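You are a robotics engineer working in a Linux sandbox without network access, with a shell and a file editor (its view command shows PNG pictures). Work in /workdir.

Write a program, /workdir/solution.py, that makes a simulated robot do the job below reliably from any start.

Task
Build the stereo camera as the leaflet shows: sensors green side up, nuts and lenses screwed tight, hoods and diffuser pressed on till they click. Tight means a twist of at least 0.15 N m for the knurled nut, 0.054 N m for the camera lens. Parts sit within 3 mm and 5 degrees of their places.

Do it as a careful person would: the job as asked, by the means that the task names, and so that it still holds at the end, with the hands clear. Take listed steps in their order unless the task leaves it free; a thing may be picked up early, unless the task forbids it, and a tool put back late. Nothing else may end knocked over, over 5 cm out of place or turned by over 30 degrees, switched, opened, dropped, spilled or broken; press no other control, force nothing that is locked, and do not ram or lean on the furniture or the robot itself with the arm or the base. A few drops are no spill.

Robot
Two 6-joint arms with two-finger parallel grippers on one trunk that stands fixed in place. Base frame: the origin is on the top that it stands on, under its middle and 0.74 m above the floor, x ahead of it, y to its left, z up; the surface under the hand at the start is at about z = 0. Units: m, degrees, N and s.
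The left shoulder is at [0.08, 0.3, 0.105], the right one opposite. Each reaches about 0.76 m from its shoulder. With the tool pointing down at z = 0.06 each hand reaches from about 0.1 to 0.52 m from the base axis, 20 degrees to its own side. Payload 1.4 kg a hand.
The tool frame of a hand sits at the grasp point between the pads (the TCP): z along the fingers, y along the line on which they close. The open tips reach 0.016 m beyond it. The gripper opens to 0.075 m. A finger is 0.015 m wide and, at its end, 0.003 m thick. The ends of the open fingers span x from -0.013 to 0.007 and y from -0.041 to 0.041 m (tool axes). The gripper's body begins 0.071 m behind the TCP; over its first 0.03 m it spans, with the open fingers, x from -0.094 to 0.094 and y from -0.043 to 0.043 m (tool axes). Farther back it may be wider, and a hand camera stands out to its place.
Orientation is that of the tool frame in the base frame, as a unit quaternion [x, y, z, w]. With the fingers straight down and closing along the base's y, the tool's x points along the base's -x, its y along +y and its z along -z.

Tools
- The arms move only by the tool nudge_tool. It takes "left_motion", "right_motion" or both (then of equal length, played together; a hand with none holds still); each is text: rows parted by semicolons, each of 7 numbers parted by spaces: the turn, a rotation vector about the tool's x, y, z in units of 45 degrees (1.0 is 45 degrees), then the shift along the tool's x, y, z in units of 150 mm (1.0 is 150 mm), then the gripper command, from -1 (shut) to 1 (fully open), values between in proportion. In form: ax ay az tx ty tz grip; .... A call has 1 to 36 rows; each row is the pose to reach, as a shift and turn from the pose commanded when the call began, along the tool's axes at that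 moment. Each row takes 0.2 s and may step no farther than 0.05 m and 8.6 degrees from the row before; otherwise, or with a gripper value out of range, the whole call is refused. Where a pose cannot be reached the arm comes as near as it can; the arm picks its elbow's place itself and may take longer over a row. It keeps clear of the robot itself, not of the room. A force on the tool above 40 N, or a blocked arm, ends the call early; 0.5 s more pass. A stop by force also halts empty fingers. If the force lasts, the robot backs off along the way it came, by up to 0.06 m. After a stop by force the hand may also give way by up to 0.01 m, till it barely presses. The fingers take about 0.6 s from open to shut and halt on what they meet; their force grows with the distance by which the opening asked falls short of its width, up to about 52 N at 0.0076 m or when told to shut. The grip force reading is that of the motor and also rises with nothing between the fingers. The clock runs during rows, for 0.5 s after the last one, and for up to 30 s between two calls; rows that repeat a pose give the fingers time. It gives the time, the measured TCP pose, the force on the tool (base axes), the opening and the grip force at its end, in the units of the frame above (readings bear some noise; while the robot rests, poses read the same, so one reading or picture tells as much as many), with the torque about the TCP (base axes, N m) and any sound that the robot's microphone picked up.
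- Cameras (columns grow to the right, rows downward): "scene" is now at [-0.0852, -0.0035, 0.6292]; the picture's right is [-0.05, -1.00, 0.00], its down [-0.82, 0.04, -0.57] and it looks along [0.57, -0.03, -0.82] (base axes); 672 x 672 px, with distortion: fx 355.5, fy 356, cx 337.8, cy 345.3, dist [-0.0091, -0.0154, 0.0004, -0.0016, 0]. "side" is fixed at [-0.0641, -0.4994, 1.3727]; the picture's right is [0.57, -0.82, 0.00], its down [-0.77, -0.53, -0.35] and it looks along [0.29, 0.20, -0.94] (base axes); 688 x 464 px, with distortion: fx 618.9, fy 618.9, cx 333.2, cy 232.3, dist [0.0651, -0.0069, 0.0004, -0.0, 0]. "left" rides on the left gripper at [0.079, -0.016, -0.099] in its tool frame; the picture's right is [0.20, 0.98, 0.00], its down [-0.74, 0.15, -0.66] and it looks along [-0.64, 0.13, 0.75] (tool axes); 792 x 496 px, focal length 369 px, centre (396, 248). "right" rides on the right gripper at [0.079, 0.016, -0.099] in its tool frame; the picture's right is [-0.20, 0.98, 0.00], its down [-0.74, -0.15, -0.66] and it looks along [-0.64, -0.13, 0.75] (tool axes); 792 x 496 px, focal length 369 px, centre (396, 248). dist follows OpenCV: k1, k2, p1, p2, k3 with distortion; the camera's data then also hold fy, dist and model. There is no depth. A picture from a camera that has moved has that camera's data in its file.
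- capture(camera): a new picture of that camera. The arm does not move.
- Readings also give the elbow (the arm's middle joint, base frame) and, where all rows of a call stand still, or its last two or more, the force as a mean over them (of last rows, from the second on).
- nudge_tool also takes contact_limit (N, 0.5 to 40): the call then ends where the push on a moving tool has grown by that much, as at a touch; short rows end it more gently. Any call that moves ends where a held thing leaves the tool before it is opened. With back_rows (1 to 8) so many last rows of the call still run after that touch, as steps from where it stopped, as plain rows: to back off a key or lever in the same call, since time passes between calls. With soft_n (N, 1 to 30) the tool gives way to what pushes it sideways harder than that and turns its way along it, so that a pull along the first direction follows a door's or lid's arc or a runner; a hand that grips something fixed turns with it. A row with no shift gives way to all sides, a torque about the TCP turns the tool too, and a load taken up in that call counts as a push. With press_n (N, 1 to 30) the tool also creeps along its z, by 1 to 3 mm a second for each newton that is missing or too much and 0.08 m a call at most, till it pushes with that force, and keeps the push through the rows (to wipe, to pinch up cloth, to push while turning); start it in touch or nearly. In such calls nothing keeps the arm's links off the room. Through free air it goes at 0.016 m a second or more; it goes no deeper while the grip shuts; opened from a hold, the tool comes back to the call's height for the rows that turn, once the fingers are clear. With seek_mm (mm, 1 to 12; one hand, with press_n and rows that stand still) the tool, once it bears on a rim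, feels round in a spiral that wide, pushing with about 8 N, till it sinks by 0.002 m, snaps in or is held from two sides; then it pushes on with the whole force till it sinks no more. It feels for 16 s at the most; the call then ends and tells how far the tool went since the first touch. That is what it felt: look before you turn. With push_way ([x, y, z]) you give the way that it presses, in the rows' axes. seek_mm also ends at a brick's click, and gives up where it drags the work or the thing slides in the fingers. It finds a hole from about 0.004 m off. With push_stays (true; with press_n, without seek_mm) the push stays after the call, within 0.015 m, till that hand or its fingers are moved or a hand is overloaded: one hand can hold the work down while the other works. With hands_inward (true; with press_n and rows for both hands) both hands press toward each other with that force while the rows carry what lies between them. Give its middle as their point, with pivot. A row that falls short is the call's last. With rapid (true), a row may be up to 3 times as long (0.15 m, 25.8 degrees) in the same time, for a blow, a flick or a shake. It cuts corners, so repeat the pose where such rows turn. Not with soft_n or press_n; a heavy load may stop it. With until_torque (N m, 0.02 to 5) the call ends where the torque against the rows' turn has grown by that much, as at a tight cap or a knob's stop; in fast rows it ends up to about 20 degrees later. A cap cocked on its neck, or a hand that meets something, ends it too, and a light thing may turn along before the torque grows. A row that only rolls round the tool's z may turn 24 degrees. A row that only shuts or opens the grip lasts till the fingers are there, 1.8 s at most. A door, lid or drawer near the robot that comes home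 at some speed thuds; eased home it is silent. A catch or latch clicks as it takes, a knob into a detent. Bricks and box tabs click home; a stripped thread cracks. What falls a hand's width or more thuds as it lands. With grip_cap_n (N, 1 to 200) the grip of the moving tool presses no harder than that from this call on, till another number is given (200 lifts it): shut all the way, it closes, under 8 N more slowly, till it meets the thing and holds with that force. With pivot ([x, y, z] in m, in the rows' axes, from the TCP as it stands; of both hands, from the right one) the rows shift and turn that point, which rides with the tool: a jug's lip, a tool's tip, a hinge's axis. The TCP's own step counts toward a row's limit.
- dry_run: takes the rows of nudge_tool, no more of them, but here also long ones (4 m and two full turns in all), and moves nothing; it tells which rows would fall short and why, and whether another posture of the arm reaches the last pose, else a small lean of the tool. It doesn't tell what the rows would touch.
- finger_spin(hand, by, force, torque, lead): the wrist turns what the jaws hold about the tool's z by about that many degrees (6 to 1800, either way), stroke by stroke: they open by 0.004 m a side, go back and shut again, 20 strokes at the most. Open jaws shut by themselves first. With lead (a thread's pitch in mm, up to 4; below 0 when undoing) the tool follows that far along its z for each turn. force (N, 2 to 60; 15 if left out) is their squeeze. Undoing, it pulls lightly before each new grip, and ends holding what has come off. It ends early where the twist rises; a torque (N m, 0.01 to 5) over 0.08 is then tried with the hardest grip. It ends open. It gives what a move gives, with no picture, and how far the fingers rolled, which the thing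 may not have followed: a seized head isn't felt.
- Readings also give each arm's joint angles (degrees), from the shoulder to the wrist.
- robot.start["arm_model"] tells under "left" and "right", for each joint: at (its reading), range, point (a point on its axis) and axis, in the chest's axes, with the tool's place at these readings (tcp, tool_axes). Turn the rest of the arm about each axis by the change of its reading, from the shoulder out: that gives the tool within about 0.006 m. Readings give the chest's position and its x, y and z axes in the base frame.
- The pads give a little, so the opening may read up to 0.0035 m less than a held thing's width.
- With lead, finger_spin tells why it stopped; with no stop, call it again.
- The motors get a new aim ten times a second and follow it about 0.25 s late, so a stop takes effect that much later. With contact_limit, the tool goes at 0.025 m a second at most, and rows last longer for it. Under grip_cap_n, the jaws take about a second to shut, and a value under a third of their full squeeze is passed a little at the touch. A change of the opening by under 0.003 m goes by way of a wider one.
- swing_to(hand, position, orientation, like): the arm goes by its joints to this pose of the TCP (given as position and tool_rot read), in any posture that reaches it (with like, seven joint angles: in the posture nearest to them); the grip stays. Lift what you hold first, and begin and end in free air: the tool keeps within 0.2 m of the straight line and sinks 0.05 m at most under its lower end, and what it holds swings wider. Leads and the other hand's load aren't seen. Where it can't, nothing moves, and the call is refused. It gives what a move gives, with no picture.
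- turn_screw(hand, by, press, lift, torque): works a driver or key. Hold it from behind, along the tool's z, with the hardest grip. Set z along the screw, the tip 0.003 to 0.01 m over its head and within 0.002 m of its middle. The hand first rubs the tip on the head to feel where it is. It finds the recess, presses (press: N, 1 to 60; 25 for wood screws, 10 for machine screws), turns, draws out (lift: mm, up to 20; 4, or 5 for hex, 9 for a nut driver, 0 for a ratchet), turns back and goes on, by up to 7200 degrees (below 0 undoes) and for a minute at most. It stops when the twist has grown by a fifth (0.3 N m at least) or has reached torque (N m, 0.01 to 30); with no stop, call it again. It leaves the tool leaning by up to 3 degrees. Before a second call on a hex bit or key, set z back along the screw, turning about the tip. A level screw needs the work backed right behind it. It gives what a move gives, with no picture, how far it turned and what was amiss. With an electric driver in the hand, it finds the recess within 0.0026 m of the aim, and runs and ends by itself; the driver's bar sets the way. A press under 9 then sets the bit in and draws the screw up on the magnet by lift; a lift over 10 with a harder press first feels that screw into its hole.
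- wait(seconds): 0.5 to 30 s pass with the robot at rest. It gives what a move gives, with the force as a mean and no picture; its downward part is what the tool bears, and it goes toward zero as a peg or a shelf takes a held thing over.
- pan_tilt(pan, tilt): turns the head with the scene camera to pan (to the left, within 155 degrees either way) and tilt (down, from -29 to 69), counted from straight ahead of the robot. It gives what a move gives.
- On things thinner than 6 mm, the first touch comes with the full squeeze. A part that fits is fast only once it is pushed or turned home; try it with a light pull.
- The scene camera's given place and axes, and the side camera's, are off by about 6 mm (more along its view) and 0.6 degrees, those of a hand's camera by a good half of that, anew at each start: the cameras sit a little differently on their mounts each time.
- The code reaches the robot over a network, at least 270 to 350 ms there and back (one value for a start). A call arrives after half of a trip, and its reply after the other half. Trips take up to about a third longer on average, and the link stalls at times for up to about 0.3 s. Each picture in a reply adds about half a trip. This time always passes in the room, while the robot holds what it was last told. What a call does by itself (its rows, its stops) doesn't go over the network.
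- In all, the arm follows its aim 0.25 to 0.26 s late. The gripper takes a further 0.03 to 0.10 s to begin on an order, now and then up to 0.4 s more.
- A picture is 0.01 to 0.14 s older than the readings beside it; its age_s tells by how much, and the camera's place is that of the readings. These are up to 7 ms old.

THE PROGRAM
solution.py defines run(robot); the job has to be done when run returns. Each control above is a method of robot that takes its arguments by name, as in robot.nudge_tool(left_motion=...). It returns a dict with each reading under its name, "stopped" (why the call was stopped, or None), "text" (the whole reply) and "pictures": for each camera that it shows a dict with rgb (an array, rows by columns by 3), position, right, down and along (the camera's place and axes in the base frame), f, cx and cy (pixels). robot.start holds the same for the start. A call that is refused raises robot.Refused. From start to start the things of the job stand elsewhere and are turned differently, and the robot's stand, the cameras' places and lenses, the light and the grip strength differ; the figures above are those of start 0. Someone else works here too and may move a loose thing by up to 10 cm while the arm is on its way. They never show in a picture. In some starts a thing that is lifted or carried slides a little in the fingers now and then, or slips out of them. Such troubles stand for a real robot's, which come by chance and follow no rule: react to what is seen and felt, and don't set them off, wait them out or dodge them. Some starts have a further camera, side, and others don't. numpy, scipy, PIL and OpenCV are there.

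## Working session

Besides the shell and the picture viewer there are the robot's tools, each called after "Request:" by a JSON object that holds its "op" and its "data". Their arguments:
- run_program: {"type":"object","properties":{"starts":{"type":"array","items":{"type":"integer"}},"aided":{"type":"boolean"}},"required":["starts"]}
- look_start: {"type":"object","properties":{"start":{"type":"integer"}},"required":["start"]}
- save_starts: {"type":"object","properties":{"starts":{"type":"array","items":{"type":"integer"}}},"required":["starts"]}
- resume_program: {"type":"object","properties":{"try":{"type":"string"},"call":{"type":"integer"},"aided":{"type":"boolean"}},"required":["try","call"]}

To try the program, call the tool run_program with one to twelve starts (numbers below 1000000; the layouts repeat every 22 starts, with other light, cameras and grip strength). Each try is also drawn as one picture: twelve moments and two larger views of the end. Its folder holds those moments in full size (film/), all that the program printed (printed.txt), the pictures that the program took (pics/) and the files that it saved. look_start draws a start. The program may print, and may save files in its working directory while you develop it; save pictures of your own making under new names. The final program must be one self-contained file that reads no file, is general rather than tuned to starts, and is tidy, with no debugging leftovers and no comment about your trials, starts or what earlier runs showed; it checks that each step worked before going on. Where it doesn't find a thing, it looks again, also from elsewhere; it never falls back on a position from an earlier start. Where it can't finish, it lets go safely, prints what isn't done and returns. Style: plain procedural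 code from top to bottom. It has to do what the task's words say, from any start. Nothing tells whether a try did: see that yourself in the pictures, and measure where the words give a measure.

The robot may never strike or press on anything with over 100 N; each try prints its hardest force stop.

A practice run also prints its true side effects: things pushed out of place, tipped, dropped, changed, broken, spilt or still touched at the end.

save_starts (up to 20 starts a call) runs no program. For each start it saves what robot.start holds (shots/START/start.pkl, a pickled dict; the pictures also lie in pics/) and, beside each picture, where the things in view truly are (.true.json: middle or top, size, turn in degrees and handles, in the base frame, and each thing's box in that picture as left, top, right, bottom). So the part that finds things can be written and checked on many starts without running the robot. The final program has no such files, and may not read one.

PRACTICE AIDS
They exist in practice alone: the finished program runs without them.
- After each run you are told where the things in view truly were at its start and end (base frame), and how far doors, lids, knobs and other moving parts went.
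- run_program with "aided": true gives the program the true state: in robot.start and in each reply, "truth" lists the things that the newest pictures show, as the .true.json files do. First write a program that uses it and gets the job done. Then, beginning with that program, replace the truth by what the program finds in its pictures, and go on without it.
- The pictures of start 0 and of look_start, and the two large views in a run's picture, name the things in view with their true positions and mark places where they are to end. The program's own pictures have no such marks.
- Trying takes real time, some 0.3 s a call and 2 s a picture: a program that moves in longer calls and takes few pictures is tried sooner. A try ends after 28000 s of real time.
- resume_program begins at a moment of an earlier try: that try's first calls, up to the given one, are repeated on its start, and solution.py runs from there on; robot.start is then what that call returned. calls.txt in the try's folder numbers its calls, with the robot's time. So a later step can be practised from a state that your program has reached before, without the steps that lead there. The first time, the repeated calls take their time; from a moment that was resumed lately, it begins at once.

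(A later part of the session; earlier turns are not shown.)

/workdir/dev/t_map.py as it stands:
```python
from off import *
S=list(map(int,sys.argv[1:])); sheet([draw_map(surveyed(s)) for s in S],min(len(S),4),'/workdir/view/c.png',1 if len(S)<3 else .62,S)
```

Request:
{"op": "run_program", "data": {"starts": [1,8,12,14,15,16,17,19,20,21], "aided": true}}

```text
start 1: the program ran to its end; ended at 157 s after 74 calls; force stops 0; side effects: none; picture: runs/027_start1/film.png
truly, at the start (base frame, m): camera back plate middle [0.35, 0.262, 0.027], turned -90.0 degrees; sensor board middle [0.232, 0.488, 0.004], turned 44.0 degrees; light filter middle [0.398, 0.539, 0.016], turned -102.0 degrees; lens holder middle [0.303, 0.45, 0.012], turned -177.0 degrees; brass spacer middle [0.497, 0.556, 0.015], turned -123.0 degrees; sensor board middle [0.151, 0.337, 0.004], turned 92.0 degrees; light filter middle [0.383, 0.467, 0.016], turned -102.0 degrees; lens holder middle [0.467, 0.461, 0.012], turned -49.0 degrees; brass spacer middle [0.169, 0.399, 0.015], turned -3.0 degrees; blue projector middle [0.409, 0.011, 0.023], turned -19.0 degrees; orange front plate middle [0.264, 0.219, 0.019], turned -84.0 degrees; knurled nut middle [0.161, 0.153, 0.008], turned -71.0 degrees; camera lens middle [0.484, 0.214, 0.017], turned -41.0 degrees; lens hood middle [0.179, 0.245, 0.018], turned -99.0 degrees; knurled nut middle [0.433, 0.171, 0.008], turned -86.0 degrees; camera lens middle [0.408, 0.107, 0.017], turned -87.0 degrees
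truly, at the end (base frame, m): camera back plate middle [0.35, 0.262, 0.027], turned -90.0 degrees; sensor board middle [0.232, 0.488, 0.004], turned 44.0 degrees; light filter middle [0.398, 0.539, 0.016], turned -102.0 degrees; lens holder middle [0.303, 0.45, 0.012], turned -177.0 degrees; brass spacer middle [0.497, 0.556, 0.015], turned -123.0 degrees; sensor board middle [0.151, 0.337, 0.004], turned 92.0 degrees; light filter middle [0.383, 0.467, 0.016], turned -102.0 degrees; lens holder middle [0.467, 0.461, 0.012], turned -49.0 degrees; brass spacer middle [0.169, 0.399, 0.015], turned -3.0 degrees; blue projector middle [0.409, 0.011, 0.023], turned -19.0 degrees; orange front plate middle [0.264, 0.219, 0.019], turned -84.0 degrees; knurled nut middle [0.161, 0.153, 0.008], turned -71.0 degrees; camera lens middle [0.484, 0.214, 0.017], turned -41.0 degrees; lens hood middle [0.179, 0.245, 0.018], turned -99.0 degrees; knurled nut middle [0.433, 0.171, 0.008], turned -86.0 degrees; camera lens middle [0.408, 0.107, 0.017], turned -87.0 degrees

start 8: the program ran to its end; ended at 139 s after 74 calls; force stops 0; side effects: none; picture: runs/027_start8/film.png
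truly, at the start (base frame, m): camera back plate middle [0.395, 0.019, 0.027], turned 179.0 degrees; sensor board middle [-0.056, 0.105, 0.004], turned -94.0 degrees; light filter middle [0.15, 0.067, 0.016], turned -11.0 degrees; lens holder middle [0.372, 0.222, 0.012], turned 46.0 degrees; brass spacer middle [0.129, -0.013, 0.015], turned 13.0 degrees; sensor board middle [0.445, -0.13, 0.004], turned 145.0 degrees; light filter middle [0.222, 0.053, 0.016], turned -11.0 degrees; lens holder middle [0.287, 0.156, 0.012], turned -83.0 degrees; brass spacer middle [0.129, -0.064, 0.015], turned 39.0 degrees; blue projector middle [0.472, 0.15, 0.023], turned 34.0 degrees; orange front plate middle [0.38, -0.055, 0.019], turned 0.0 degrees; knurled nut middle [0.309, -0.167, 0.008], turned 99.0 degrees; camera lens middle [0.611, 0.153, 0.017], turned 164.0 degrees; lens hood middle [0.549, 0.118, 0.018], turned 95.0 degrees; knurled nut middle [0.347, 0.16, 0.008], turned -125.0 degrees; camera lens middle [0.625, -0.205, 0.017], turned -33.0 degrees
truly, at the end (base frame, m): camera back plate middle [0.395, 0.019, 0.027], turned 179.0 degrees; sensor board middle [-0.056, 0.105, 0.004], turned -94.0 degrees; light filter middle [0.15, 0.067, 0.016], turned -11.0 degrees; lens holder middle [0.372, 0.222, 0.012], turned 46.0 degrees; brass spacer middle [0.129, -0.013, 0.015], turned 13.0 degrees; sensor board middle [0.445, -0.13, 0.004], turned 145.0 degrees; light filter middle [0.222, 0.053, 0.016], turned -11.0 degrees; lens holder middle [0.287, 0.156, 0.012], turned -83.0 degrees; brass spacer middle [0.129, -0.064, 0.015], turned 39.0 degrees; blue projector middle [0.472, 0.15, 0.023], turned 34.0 degrees; orange front plate middle [0.38, -0.055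, 0.019], turned 0.0 degrees; knurled nut middle [0.309, -0.167, 0.008], turned 99.0 degrees; camera lens middle [0.611, 0.153, 0.017], turned 164.0 degrees; lens hood middle [0.549, 0.118, 0.018], turned 95.0 degrees; knurled nut middle [0.347, 0.16, 0.008], turned -125.0 degrees; camera lens middle [0.625, -0.205, 0.017], turned -33.0 degrees

start 12: the program ran to its end; ended at 151 s after 75 calls; force stops 0; side effects: none; picture: runs/027_start12/film.png
truly, at the start (base frame, m): camera back plate middle [0.337, -0.09, 0.027], turned -43.0 degrees; sensor board middle [0.064, -0.06, 0.004], turned 142.0 degrees; light filter middle [0.14, 0.057, 0.016], turned -43.0 degrees; lens holder middle [0.352, 0.1, 0.012], turned -98.0 degrees; brass spacer middle [0.155, -0.059, 0.015], turned -163.0 degrees; sensor board middle [0.227, 0.191, 0.004], turned 74.0 degrees; light filter middle [0.194, 0.007, 0.016], turned -43.0 degrees; lens holder middle [0.076, 0.121, 0.012], turned -152.0 degrees; brass spacer middle [0.409, 0.142, 0.015], turned 157.0 degrees; blue projector middle [0.172, -0.217, 0.023], turned -48.0 degrees; orange front plate middle [0.291, -0.178, 0.019], turned -40.0 degrees; knurled nut middle [0.429, 0.028, 0.008], turned 55.0 degrees; camera lens middle [0.467, -0.1, 0.017], turned -43.0 degrees; lens hood middle [0.374, -0.351, 0.018], turned 137.0 degrees; knurled nut middle [0.722, -0.172, 0.008], turned -65.0 degrees; camera lens middle [0.541, -0.483, 0.017], turned -88.0 degrees
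truly, at the end (base frame, m): camera back plate middle [0.337, -0.09, 0.027], turned -43.0 degrees; sensor board middle [0.064, -0.06, 0.004], turned 142.0 degrees; light filter middle [0.14, 0.057, 0.016], turned -43.0 degrees; lens holder middle [0.352, 0.1, 0.012], turned -98.0 degrees; brass spacer middle [0.155, -0.059, 0.015], turned -163.0 degrees; sensor board middle [0.227, 0.191, 0.004], turned 74.0 degrees; light filter middle [0.194, 0.007, 0.016], turned -43.0 degrees; lens holder middle [0.076, 0.121, 0.012], turned -152.0 degrees; brass spacer middle [0.409, 0.142, 0.015], turned 157.0 degrees; blue projector middle [0.172, -0.217, 0.023], turned -48.0 degrees; orange front plate middle [0.291, -0.178, 0.019], turned -40.0 degrees; knurled nut middle [0.429, 0.028, 0.008], turned 55.0 degrees; camera lens middle [0.467, -0.1, 0.017], turned -43.0 degrees; lens hood middle [0.374, -0.351, 0.018], turned 137.0 degrees; knurled nut middle [0.722, -0.172, 0.008], turned -65.0 degrees; camera lens middle [0.541, -0.483, 0.017], turned -88.0 degrees

start 14: the program ran to its end; ended at 156 s after 74 calls; force stops 0; side effects: none; picture: runs/027_start14/film.png
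truly, at the start (base frame, m): camera back plate middle [0.314, 0.055, 0.027], turned -134.0 degrees; sensor board middle [0.318, 0.399, 0.004], turned -136.0 degrees; light filter middle [0.588, 0.297, 0.016], turned -142.0 degrees; lens holder middle [0.483, 0.153, 0.012], turned -23.0 degrees; brass spacer middle [0.225, 0.299, 0.015], turned 163.0 degrees; sensor board middle [0.424, 0.242, 0.004], turned 122.0 degrees; light filter middle [0.529, 0.252, 0.016], turned -142.0 degrees; lens holder middle [0.493, 0.028, 0.012], turned -91.0 degrees; brass spacer middle [0.684, 0.154, 0.015], turned -118.0 degrees; blue projector middle [0.365, -0.076, 0.023], turned 8.0 degrees; orange front plate middle [0.27, 0.124, 0.019], turned -136.0 degrees; knurled nut middle [0.241, -0.24, 0.008], turned 153.0 degrees; camera lens middle [0.083, -0.111, 0.017], turned -53.0 degrees; lens hood middle [0.28, -0.148, 0.018], turned -50.0 degrees; knurled nut middle [0.439, 0.052, 0.008], turned -9.0 degrees; camera lens middle [0.141, -0.026, 0.017], turned -5.0 degrees
truly, at the end (base frame, m): camera back plate middle [0.314, 0.055, 0.027], turned -134.0 degrees; sensor board middle [0.318, 0.399, 0.004], turned -136.0 degrees; light filter middle [0.588, 0.297, 0.016], turned -142.0 degrees; lens holder middle [0.483, 0.153, 0.012], turned -23.0 degrees; brass spacer middle [0.225, 0.299, 0.015], turned 163.0 degrees; sensor board middle [0.424, 0.242, 0.004], turned 122.0 degrees; light filter middle [0.529, 0.252, 0.016], turned -142.0 degrees; lens holder middle [0.493, 0.028, 0.012], turned -91.0 degrees; brass spacer middle [0.684, 0.154, 0.015], turned -118.0 degrees; blue projector middle [0.365, -0.076, 0.023], turned 8.0 degrees; orange front plate middle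 [0.27, 0.124, 0.019], turned -136.0 degrees; knurled nut middle [0.241, -0.24, 0.008], turned 153.0 degrees; camera lens middle [0.083, -0.111, 0.017], turned -53.0 degrees; lens hood middle [0.28, -0.148, 0.018], turned -50.0 degrees; knurled nut middle [0.439, 0.052, 0.008], turned -9.0 degrees; camera lens middle [0.141, -0.026, 0.017], turned -5.0 degrees

start 15: the program ran to its end; ended at 152 s after 74 calls; force stops 0; side effects: none; picture: runs/027_start15/film.png
truly, at the start (base frame, m): camera back plate middle [0.347, 0.211, 0.027], turned -84.0 degrees; sensor board middle [0.428, 0.383, 0.004], turned 36.0 degrees; light filter middle [0.346, 0.554, 0.016], turned -115.0 degrees; lens holder middle [0.434, 0.599, 0.012], turned 67.0 degrees; brass spacer middle [0.134, 0.181, 0.015], turned 12.0 degrees; sensor board middle [0.184, 0.456, 0.004], turned -158.0 degrees; light filter middle [0.315, 0.487, 0.016], turned -115.0 degrees; lens holder middle [0.298, 0.404, 0.012], turned 119.0 degrees; brass spacer middle [0.406, 0.049, 0.015], turned -159.0 degrees; blue projector middle [0.441, 0.226, 0.023], turned 82.0 degrees; orange front plate middle [0.245, 0.22, 0.019], turned -90.0 degrees; knurled nut middle [0.458, 0.123, 0.008], turned 90.0 degrees; camera lens middle [0.169, 0.234, 0.017], turned -112.0 degrees; lens hood middle [0.123, 0.116, 0.018], turned 155.0 degrees; knurled nut middle [0.443, 0.0, 0.008], turned -3.0 degrees; camera lens middle [0.154, -0.132, 0.017], turned 24.0 degrees
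truly, at the end (base frame, m): camera back plate middle [0.347, 0.211, 0.027], turned -84.0 degrees; sensor board middle [0.428, 0.383, 0.004], turned 36.0 degrees; light filter middle [0.346, 0.554, 0.016], turned -115.0 degrees; lens holder middle [0.434, 0.599, 0.012], turned 67.0 degrees; brass spacer middle [0.134, 0.181, 0.015], turned 12.0 degrees; sensor board middle [0.184, 0.456, 0.004], turned -158.0 degrees; light filter middle [0.315, 0.487, 0.016], turned -115.0 degrees; lens holder middle [0.298, 0.404, 0.012], turned 119.0 degrees; brass spacer middle [0.406, 0.049, 0.015], turned -159.0 degrees; blue projector middle [0.441, 0.226, 0.023], turned 82.0 degrees; orange front plate middle [0.245, 0.22, 0.019], turned -90.0 degrees; knurled nut middle [0.458, 0.123, 0.008], turned 90.0 degrees; camera lens middle [0.169, 0.234, 0.017], turned -112.0 degrees; lens hood middle [0.123, 0.116, 0.018], turned 155.0 degrees; knurled nut middle [0.443, 0.0, 0.008], turned -3.0 degrees; camera lens middle [0.154, -0.132, 0.017], turned 24.0 degrees

start 16: the program ran to its end; ended at 151 s after 74 calls; force stops 0; side effects: none; picture: runs/027_start16/film.png
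truly, at the start (base frame, m): camera back plate middle [0.312, 0.277, 0.027], turned -93.0 degrees; sensor board middle [0.233, 0.669, 0.004], turned 170.0 degrees; light filter middle [0.293, 0.577, 0.016], turned -122.0 degrees; lens holder middle [0.397, 0.28, 0.012], turned 165.0 degrees; brass spacer middle [0.17, 0.493, 0.015], turned 73.0 degrees; sensor board middle [0.429, 0.429, 0.004], turned 157.0 degrees; light filter middle [0.254, 0.515, 0.016], turned -122.0 degrees; lens holder middle [0.401, 0.601, 0.012], turned 67.0 degrees; brass spacer middle [0.556, 0.594, 0.015], turned -98.0 degrees; blue projector middle [0.373, 0.503, 0.023], turned -143.0 degrees; orange front plate middle [0.193, 0.23, 0.019], turned -97.0 degrees; knurled nut middle [0.094, 0.111, 0.008], turned 35.0 degrees; camera lens middle [0.306, 0.097, 0.017], turned -171.0 degrees; lens hood middle [0.149, 0.022, 0.018], turned 164.0 degrees; knurled nut middle [0.337, -0.126, 0.008], turned 94.0 degrees; camera lens middle [0.421, 0.072, 0.017], turned 83.0 degrees
truly, at the end (base frame, m): camera back plate middle [0.312, 0.277, 0.027], turned -93.0 degrees; sensor board middle [0.233, 0.669, 0.004], turned 170.0 degrees; light filter middle [0.293, 0.577, 0.016], turned -122.0 degrees; lens holder middle [0.397, 0.28, 0.012], turned 165.0 degrees; brass spacer middle [0.17, 0.493, 0.015], turned 73.0 degrees; sensor board middle [0.429, 0.429, 0.004], turned 157.0 degrees; light filter middle [0.254, 0.515, 0.016], turned -122.0 degrees; lens holder middle [0.401, 0.601, 0.012], turned 67.0 degrees; brass spacer middle [0.556, 0.594, 0.015], turned -98.0 degrees; blue projector middle [0.373, 0.503, 0.023], turned -143.0 degrees; orange front plate middle [0.193, 0.23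, 0.019], turned -97.0 degrees; knurled nut middle [0.094, 0.111, 0.008], turned 35.0 degrees; camera lens middle [0.306, 0.097, 0.017], turned -171.0 degrees; lens hood middle [0.149, 0.022, 0.018], turned 164.0 degrees; knurled nut middle [0.337, -0.126, 0.008], turned 94.0 degrees; camera lens middle [0.421, 0.072, 0.017], turned 83.0 degrees

start 17: the program ran to its end; ended at 154 s after 74 calls; force stops 0; side effects: none; picture: runs/027_start17/film.png
truly, at the start (base frame, m): camera back plate middle [0.355, -0.085, 0.027], turned -46.0 degrees; sensor board middle [0.38, 0.176, 0.004], turned -153.0 degrees; light filter middle [0.181, 0.082, 0.016], turned -40.0 degrees; lens holder middle [0.38, 0.295, 0.012], turned -125.0 degrees; brass spacer middle [0.187, 0.22, 0.015], turned 112.0 degrees; sensor board middle [0.125, 0.239, 0.004], turned 80.0 degrees; light filter middle [0.238, 0.035, 0.016], turned -40.0 degrees; lens holder middle [0.175, -0.201, 0.012], turned 112.0 degrees; brass spacer middle [0.131, -0.031, 0.015], turned -4.0 degrees; blue projector middle [0.467, -0.242, 0.023], turned 134.0 degrees; orange front plate middle [0.268, -0.121, 0.019], turned -39.0 degrees; knurled nut middle [0.408, 0.024, 0.008], turned 86.0 degrees; camera lens middle [0.511, -0.015, 0.017], turned -159.0 degrees; lens hood middle [0.308, -0.411, 0.018], turned 20.0 degrees; knurled nut middle [0.255, -0.22, 0.008], turned 84.0 degrees; camera lens middle [0.436, -0.04, 0.017], turned 180.0 degrees
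truly, at the end (base frame, m): camera back plate middle [0.355, -0.085, 0.027], turned -46.0 degrees; sensor board middle [0.38, 0.176, 0.004], turned -153.0 degrees; light filter middle [0.181, 0.082, 0.016], turned -40.0 degrees; lens holder middle [0.38, 0.295, 0.012], turned -125.0 degrees; brass spacer middle [0.187, 0.22, 0.015], turned 112.0 degrees; sensor board middle [0.125, 0.239, 0.004], turned 80.0 degrees; light filter middle [0.238, 0.035, 0.016], turned -40.0 degrees; lens holder middle [0.175, -0.201, 0.012], turned 112.0 degrees; brass spacer middle [0.131, -0.031, 0.015], turned -4.0 degrees; blue projector middle [0.467, -0.242, 0.023], turned 134.0 degrees; orange front plate middle [0.268, -0.121, 0.019], turned -39.0 degrees; knurled nut middle [0.408, 0.024, 0.008], turned 86.0 degrees; camera lens middle [0.511, -0.015, 0.017], turned -159.0 degrees; lens hood middle [0.308, -0.411, 0.018], turned 20.0 degrees; knurled nut middle [0.255, -0.22, 0.008], turned 84.0 degrees; camera lens middle [0.436, -0.04, 0.017], turned 180.0 degrees

start 19: the program ran to its end; ended at 149 s after 74 calls; force stops 0; side effects: none; picture: runs/027_start19/film.png
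truly, at the start (base frame, m): camera back plate middle [0.389, -0.137, 0.027], turned -50.0 degrees; sensor board middle [0.183, -0.249, 0.004], turned 155.0 degrees; light filter middle [0.234, 0.22, 0.016], turned -73.0 degrees; lens holder middle [0.156, -0.017, 0.012], turned -66.0 degrees; brass spacer middle [0.206, -0.044, 0.015], turned -92.0 degrees; sensor board middle [0.083, -0.166, 0.004], turned -162.0 degrees; light filter middle [0.256, 0.149, 0.016], turned -73.0 degrees; lens holder middle [0.32, 0.072, 0.012], turned 130.0 degrees; brass spacer middle [0.477, 0.012, 0.015], turned 153.0 degrees; blue projector middle [0.395, 0.036, 0.023], turned 25.0 degrees; orange front plate middle [0.301, -0.166, 0.019], turned -45.0 degrees; knurled nut middle [0.147, -0.104, 0.008], turned 91.0 degrees; camera lens middle [0.505, -0.099, 0.017], turned 23.0 degrees; lens hood middle [0.341, -0.302, 0.018], turned -139.0 degrees; knurled nut middle [0.58, -0.09, 0.008], turned -60.0 degrees; camera lens middle [0.557, -0.399, 0.017], turned 40.0 degrees
truly, at the end (base frame, m): camera back plate middle [0.389, -0.137, 0.027], turned -50.0 degrees; sensor board middle [0.183, -0.249, 0.004], turned 155.0 degrees; light filter middle [0.234, 0.22, 0.016], turned -73.0 degrees; lens holder middle [0.156, -0.017, 0.012], turned -66.0 degrees; brass spacer middle [0.206, -0.044, 0.015], turned -92.0 degrees; sensor board middle [0.083, -0.166, 0.004], turned -162.0 degrees; light filter middle [0.256, 0.149, 0.016], turned -73.0 degrees; lens holder middle [0.32, 0.072, 0.012], turned 130.0 degrees; brass spacer middle [0.477, 0.012, 0.015], turned 153.0 degrees; blue projector middle [0.395, 0.036, 0.023], turned 25.0 degrees; orange front plate middle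 [0.301, -0.166, 0.019], turned -45.0 degrees; knurled nut middle [0.147, -0.104, 0.008], turned 91.0 degrees; camera lens middle [0.505, -0.099, 0.017], turned 23.0 degrees; lens hood middle [0.341, -0.302, 0.018], turned -139.0 degrees; knurled nut middle [0.58, -0.09, 0.008], turned -60.0 degrees; camera lens middle [0.557, -0.399, 0.017], turned 40.0 degrees

start 20: the program ran to its end; ended at 150 s after 74 calls; force stops 0; side effects: none; picture: runs/027_start20/film.png
truly, at the start (base frame, m): camera back plate middle [0.332, -0.224, 0.027], turned -84.0 degrees; sensor board middle [0.289, 0.191, 0.004], turned 20.0 degrees; light filter middle [0.31, 0.035, 0.016], turned -89.0 degrees; lens holder middle [0.513, -0.211, 0.012], turned -110.0 degrees; brass spacer middle [0.455, -0.129, 0.015], turned 180.0 degrees; sensor board middle [0.485, 0.136, 0.004], turned 6.0 degrees; light filter middle [0.311, -0.039, 0.016], turned -89.0 degrees; lens holder middle [0.318, 0.103, 0.012], turned -86.0 degrees; brass spacer middle [0.44, -0.171, 0.015], turned 81.0 degrees; blue projector middle [0.234, 0.025, 0.023], turned -89.0 degrees; orange front plate middle [0.23, -0.22, 0.019], turned -92.0 degrees; knurled nut middle [0.586, 0.053, 0.008], turned 118.0 degrees; camera lens middle [0.426, -0.247, 0.017], turned 91.0 degrees; lens hood middle [0.221, -0.518, 0.018], turned -167.0 degrees; knurled nut middle [0.466, -0.068, 0.008], turned 54.0 degrees; camera lens middle [0.111, -0.545, 0.017], turned -110.0 degrees
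truly, at the end (base frame, m): camera back plate middle [0.332, -0.224, 0.027], turned -84.0 degrees; sensor board middle [0.289, 0.191, 0.004], turned 20.0 degrees; light filter middle [0.31, 0.035, 0.016], turned -89.0 degrees; lens holder middle [0.513, -0.211, 0.012], turned -110.0 degrees; brass spacer middle [0.455, -0.129, 0.015], turned 180.0 degrees; sensor board middle [0.485, 0.136, 0.004], turned 6.0 degrees; light filter middle [0.311, -0.039, 0.016], turned -89.0 degrees; lens holder middle [0.318, 0.103, 0.012], turned -86.0 degrees; brass spacer middle [0.44, -0.171, 0.015], turned 81.0 degrees; blue projector middle [0.234, 0.025, 0.023], turned -89.0 degrees; orange front plate middle [0.23, -0.22, 0.019], turned -92.0 degrees; knurled nut middle [0.586, 0.053, 0.008], turned 118.0 degrees; camera lens middle [0.426, -0.247, 0.017], turned 91.0 degrees; lens hood middle [0.221, -0.518, 0.018], turned -167.0 degrees; knurled nut middle [0.466, -0.068, 0.008], turned 54.0 degrees; camera lens middle [0.111, -0.545, 0.017], turned -110.0 degrees

start 21: the program ran to its end; ended at 151 s after 74 calls; force stops 0; side effects: none; picture: runs/027_start21/film.png
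truly, at the start (base frame, m): camera back plate middle [0.346, 0.257, 0.027], turned -93.0 degrees; sensor board middle [0.607, 0.499, 0.004], turned 151.0 degrees; light filter middle [0.431, 0.545, 0.016], turned -103.0 degrees; lens holder middle [0.147, 0.543, 0.012], turned -145.0 degrees; brass spacer middle [0.482, 0.324, 0.015], turned 99.0 degrees; sensor board middle [0.258, 0.427, 0.004], turned -21.0 degrees; light filter middle [0.415, 0.473, 0.016], turned -103.0 degrees; lens holder middle [0.227, 0.538, 0.012], turned 109.0 degrees; brass spacer middle [0.276, 0.507, 0.015], turned 39.0 degrees; blue projector middle [0.243, 0.053, 0.023], turned 96.0 degrees; orange front plate middle [0.245, 0.231, 0.019], turned -90.0 degrees; knurled nut middle [0.452, 0.367, 0.008], turned 10.0 degrees; camera lens middle [0.218, -0.173, 0.017], turned -133.0 degrees; lens hood middle [0.467, -0.004, 0.018], turned -50.0 degrees; knurled nut middle [0.454, 0.257, 0.008], turned 59.0 degrees; camera lens middle [0.131, -0.072, 0.017], turned -168.0 degrees
truly, at the end (base frame, m): camera back plate middle [0.346, 0.257, 0.027], turned -93.0 degrees; sensor board middle [0.607, 0.499, 0.004], turned 151.0 degrees; light filter middle [0.431, 0.545, 0.016], turned -103.0 degrees; lens holder middle [0.147, 0.543, 0.012], turned -145.0 degrees; brass spacer middle [0.482, 0.324, 0.015], turned 99.0 degrees; sensor board middle [0.258, 0.427, 0.004], turned -21.0 degrees; light filter middle [0.415, 0.473, 0.016], turned -103.0 degrees; lens holder middle [0.227, 0.538, 0.012], turned 109.0 degrees; brass spacer middle [0.276, 0.507, 0.015], turned 39.0 degrees; blue projector middle [0.243, 0.053, 0.023], turned 96.0 degrees; orange front plate middle [0.245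, 0.231, 0.019], turned -90.0 degrees; knurled nut middle [0.452, 0.367, 0.008], turned 10.0 degrees; camera lens middle [0.218, -0.173, 0.017], turned -133.0 degrees; lens hood middle [0.467, -0.004, 0.018], turned -50.0 degrees; knurled nut middle [0.454, 0.257, 0.008], turned 59.0 degrees; camera lens middle [0.131, -0.072, 0.017], turned -168.0 degrees
```

```bash
cd /workdir/dev; for s in 1 8 12 14 15 16 17 19 20 21; do echo "$s $(grep -E 'surveyed|SETBACK|dry|!!' ../runs/027_start$s/out.txt | cut -d']' -f2- | cut -c1-330)"; done; python t_map.py 1 8 12 14 15 16 17 19 20 21 5 9
```

```text
1  surveyed 21 of 16 nut85:1 nut86:3 diff86@284,-72 proj86:3 lens71:3 hood89:2 hood70@306,-170 hold87:3 hold86:5 filt72:3 boar78:2 spac82:4 boar74:1 plat80:2 plat87:1 hood30@588,-231 lens68:4 hold44@432,125 filt50:6 spac44:13 hold34@282,494
8  surveyed 19 of 16 nut86:5 boar73:1 nut88:6 boar78:7 proj78:7 filt80:2 diff85@500,-176 hood80:7 filt76:4 hold88:6 hood72@695,155 spac87:3 spac85:2 lens71:9 hold88:5 nut35@199,270 plat86:6 plat84:6 lens65:9
12     dry left hand would fall short: row 11.. (row 11: the arm would meet the robot's body; short by 0.005 m and 1.0 degrees; another posture of the arm reache
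 surveyed 19 of 16 nut87:8 diff88@501,-157 boar74:6 hold89:4 filt76:5 filt78:5 hood82:8 spac83:4 hood83@577,-150 hold85:7 lens51:11 proj83:5 boar73:3 spac56:8 plat87:7 plat86:6 nut21@853,-517 lens76:8 nut78:11
14  surveyed 18 of 16 nut82:8 proj80:8 nut85:8 boar62:8 hood80@164,192 spac85:6 lens64:5 boar60:9 hood85:8 lens82:5 hold81:10 spac79:12 plat85:6 diff91@187,-166 hold87:9 filt54:12 plat86:7 filt49:11
15  surveyed 18 of 16 nut90:6 diff85@424,-55 proj80:6 boar64:7 hood88@256,25 spac85:4 hold83:9 lens80:3 hold84:6 filt74:9 spac85:5 plat92:5 plat86:4 boar74:6 lens77:5 nut84:5 filt57:9 hood74:3
16  surveyed 19 of 16 nut74:10 proj69:14 hood67@474,-33 diff90@404,141 nut87:4 boar67:12 hold85:11 hold54:14 spac62:15 hood31@534,-193 plat83:10 plat85:7 boar56:12 filt71:11 lens77:9 hood84:6 lens71:11 spac70:9 filt51:13
17  surveyed 21 of 16 nut87:5 boar72:4 diff81@587,-199 lens65:6 hood63:7 hold81:5 spac79:3 nut84:5 spac81:3 hold85:4 filt76:3 proj74:7 filt71:4 boar74:2 nut31@611,-33 nut29@713,-120 plat85:5 plat83:5 lens69:6 hood64@273,-341 nut32@594,-20
19  surveyed 21 of 16 diff78@530,-20 proj81:0 nut87:1 hood87:1 hold88:1 nut86:1 hood87@377,-420 lens68:1 hold87:1 spac82:1 filt61:0 spac71:1 filt63:0 boar74:2 plat84:1 plat80:1 boar65:1 spac34@240,413 nut33@430,145 lens73:1 diff42@361,232
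20  surveyed 18 of 16 nut85:6 boar75:3 diff65@303,-619 hood78@454,-396 proj81:4 boar63:5 nut72:7 hold89:4 filt76:4 filt74:4 hold86:7 spac87:6 spac83:6 hood68:8 plat85:5 plat88:5 lens58:9 lens86:6
21  surveyed 20 of 16 nut85:3 nut87:3 diff76@559,-45 hood85@77,115 proj83:2 lens70:3 hood73:4 boar75:2 lens78:2 spac86:4 boar52:3 filt77:3 filt77:4 plat92:2 plat86:2 hold77:1 hold73:2 spac67:5 spac72:2 spac41:21
```

View /workdir/view/c.png

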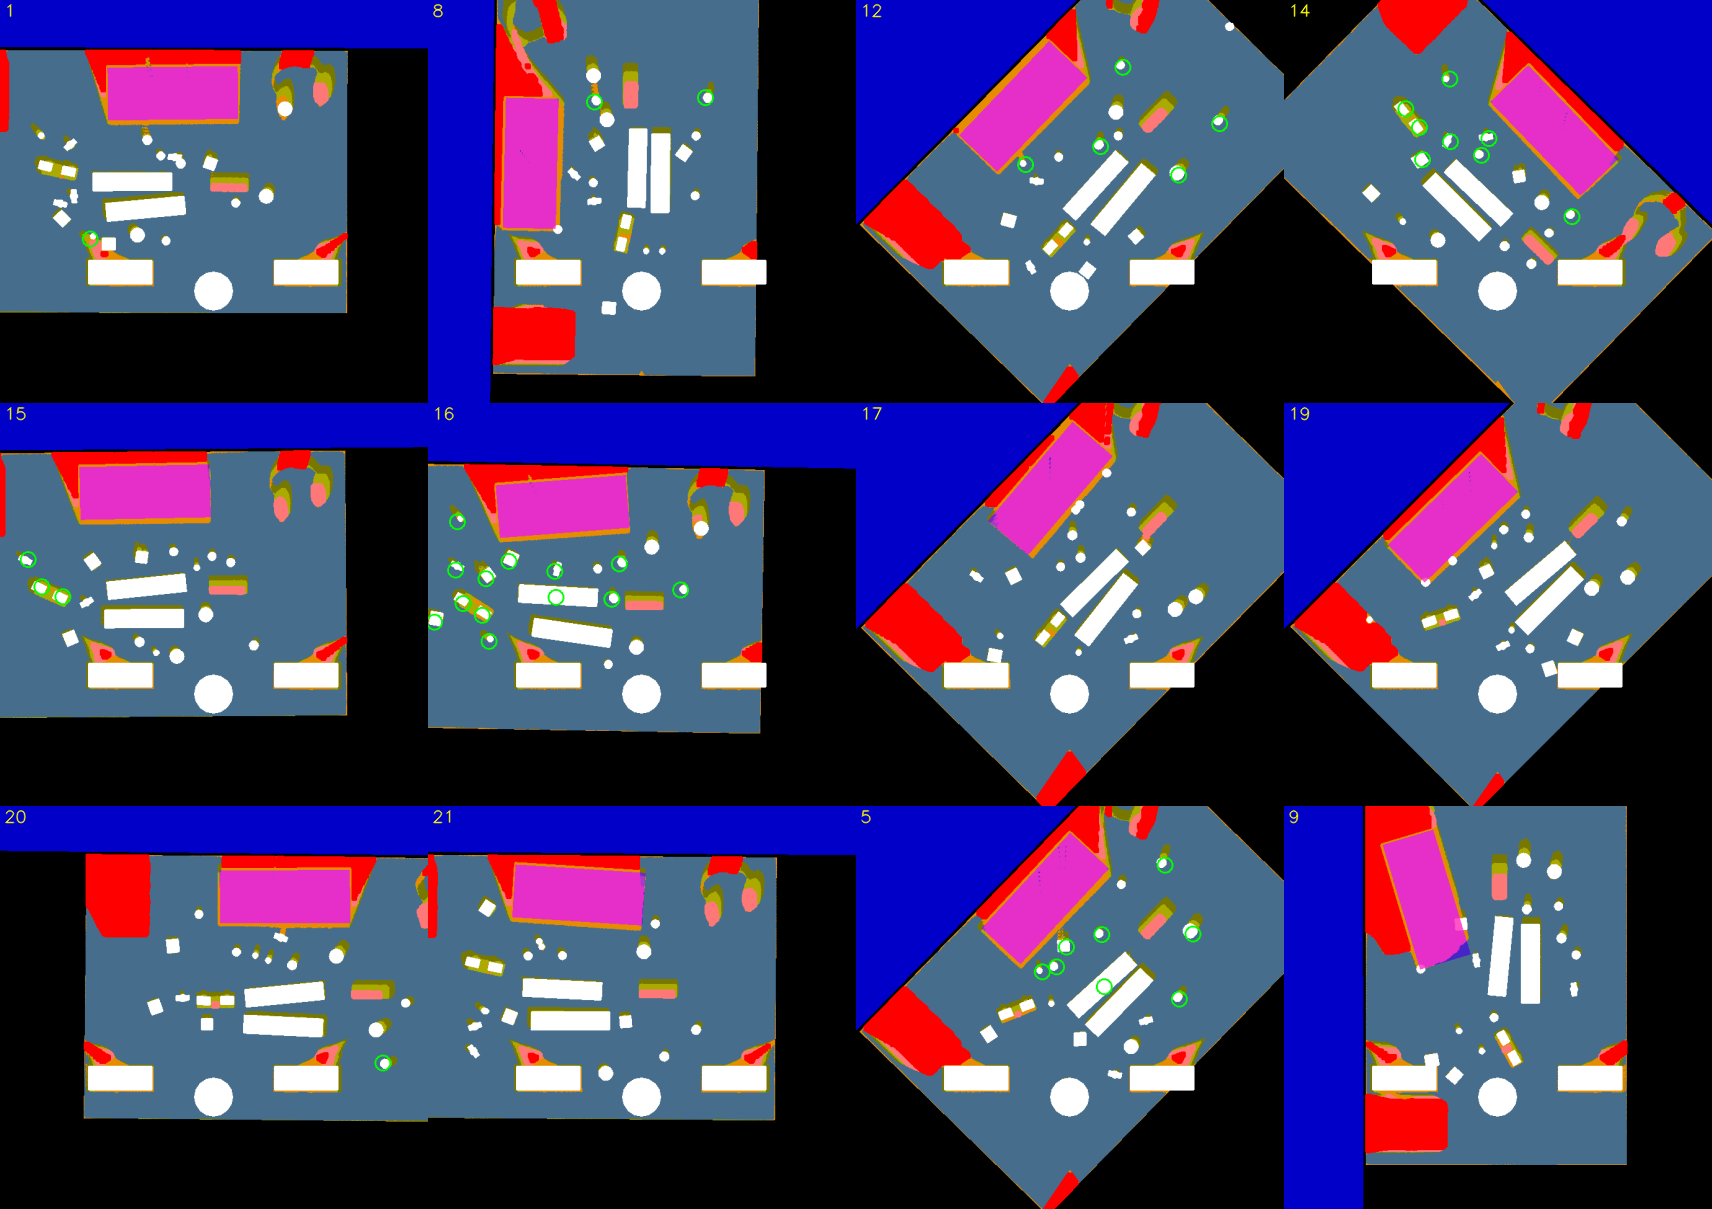

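```bash
cd /workdir; ls; wc -l src/*.py; ls dev; cat solution.py
```

```text
dev
pics
runs
shots
solution.py
src
src_025
start0
view
  206 src/a_base.py
  108 src/b_parts.py
  206 src/c_edges.py
  105 src/d_motion.py
  127 src/e_views.py
  226 src/f_detect.py
  239 src/g_space.py
  239 src/h_survey.py
  133 src/i_plan.py
  122 src/j_handle.py
  293 src/l_build.py
 2004 total
__pycache__
ba0.pkl
ba0.py
ba1.pkl
build.py
core.py
dv.py
e1.pkl
e1.py
e2.py
e3.py
e4.py
e5.py
fit0.py
gm.py
ims.pkl
kin.py
lg.sh
lib0.py
mat.pkl
mat.py
montage.py
off.py
sh.py
sheet.py
sv.py
t_all.py
t_body.py
t_det.py
t_f.py
t_leaf.py
t_lens.py
t_map.py
t_p.py
t_pin.py
t_pl.py
t_plan.py
t_prof.py
t_ref.py
t_stat.py
t_v.py
t_wall.py
t_z.py
tm.py
truth.py
wrap.py
x1.py
x10.py
x11.py
x12.py
x2.py
x3.py
x4.py
x5.py
x6.py
x7.py
x8.py
x9.py
import sys
sys.path.insert(0,'/workdir/dev')
import wrap
def run(robot):
    wrap.main(robot,stop=lambda w: True)
```

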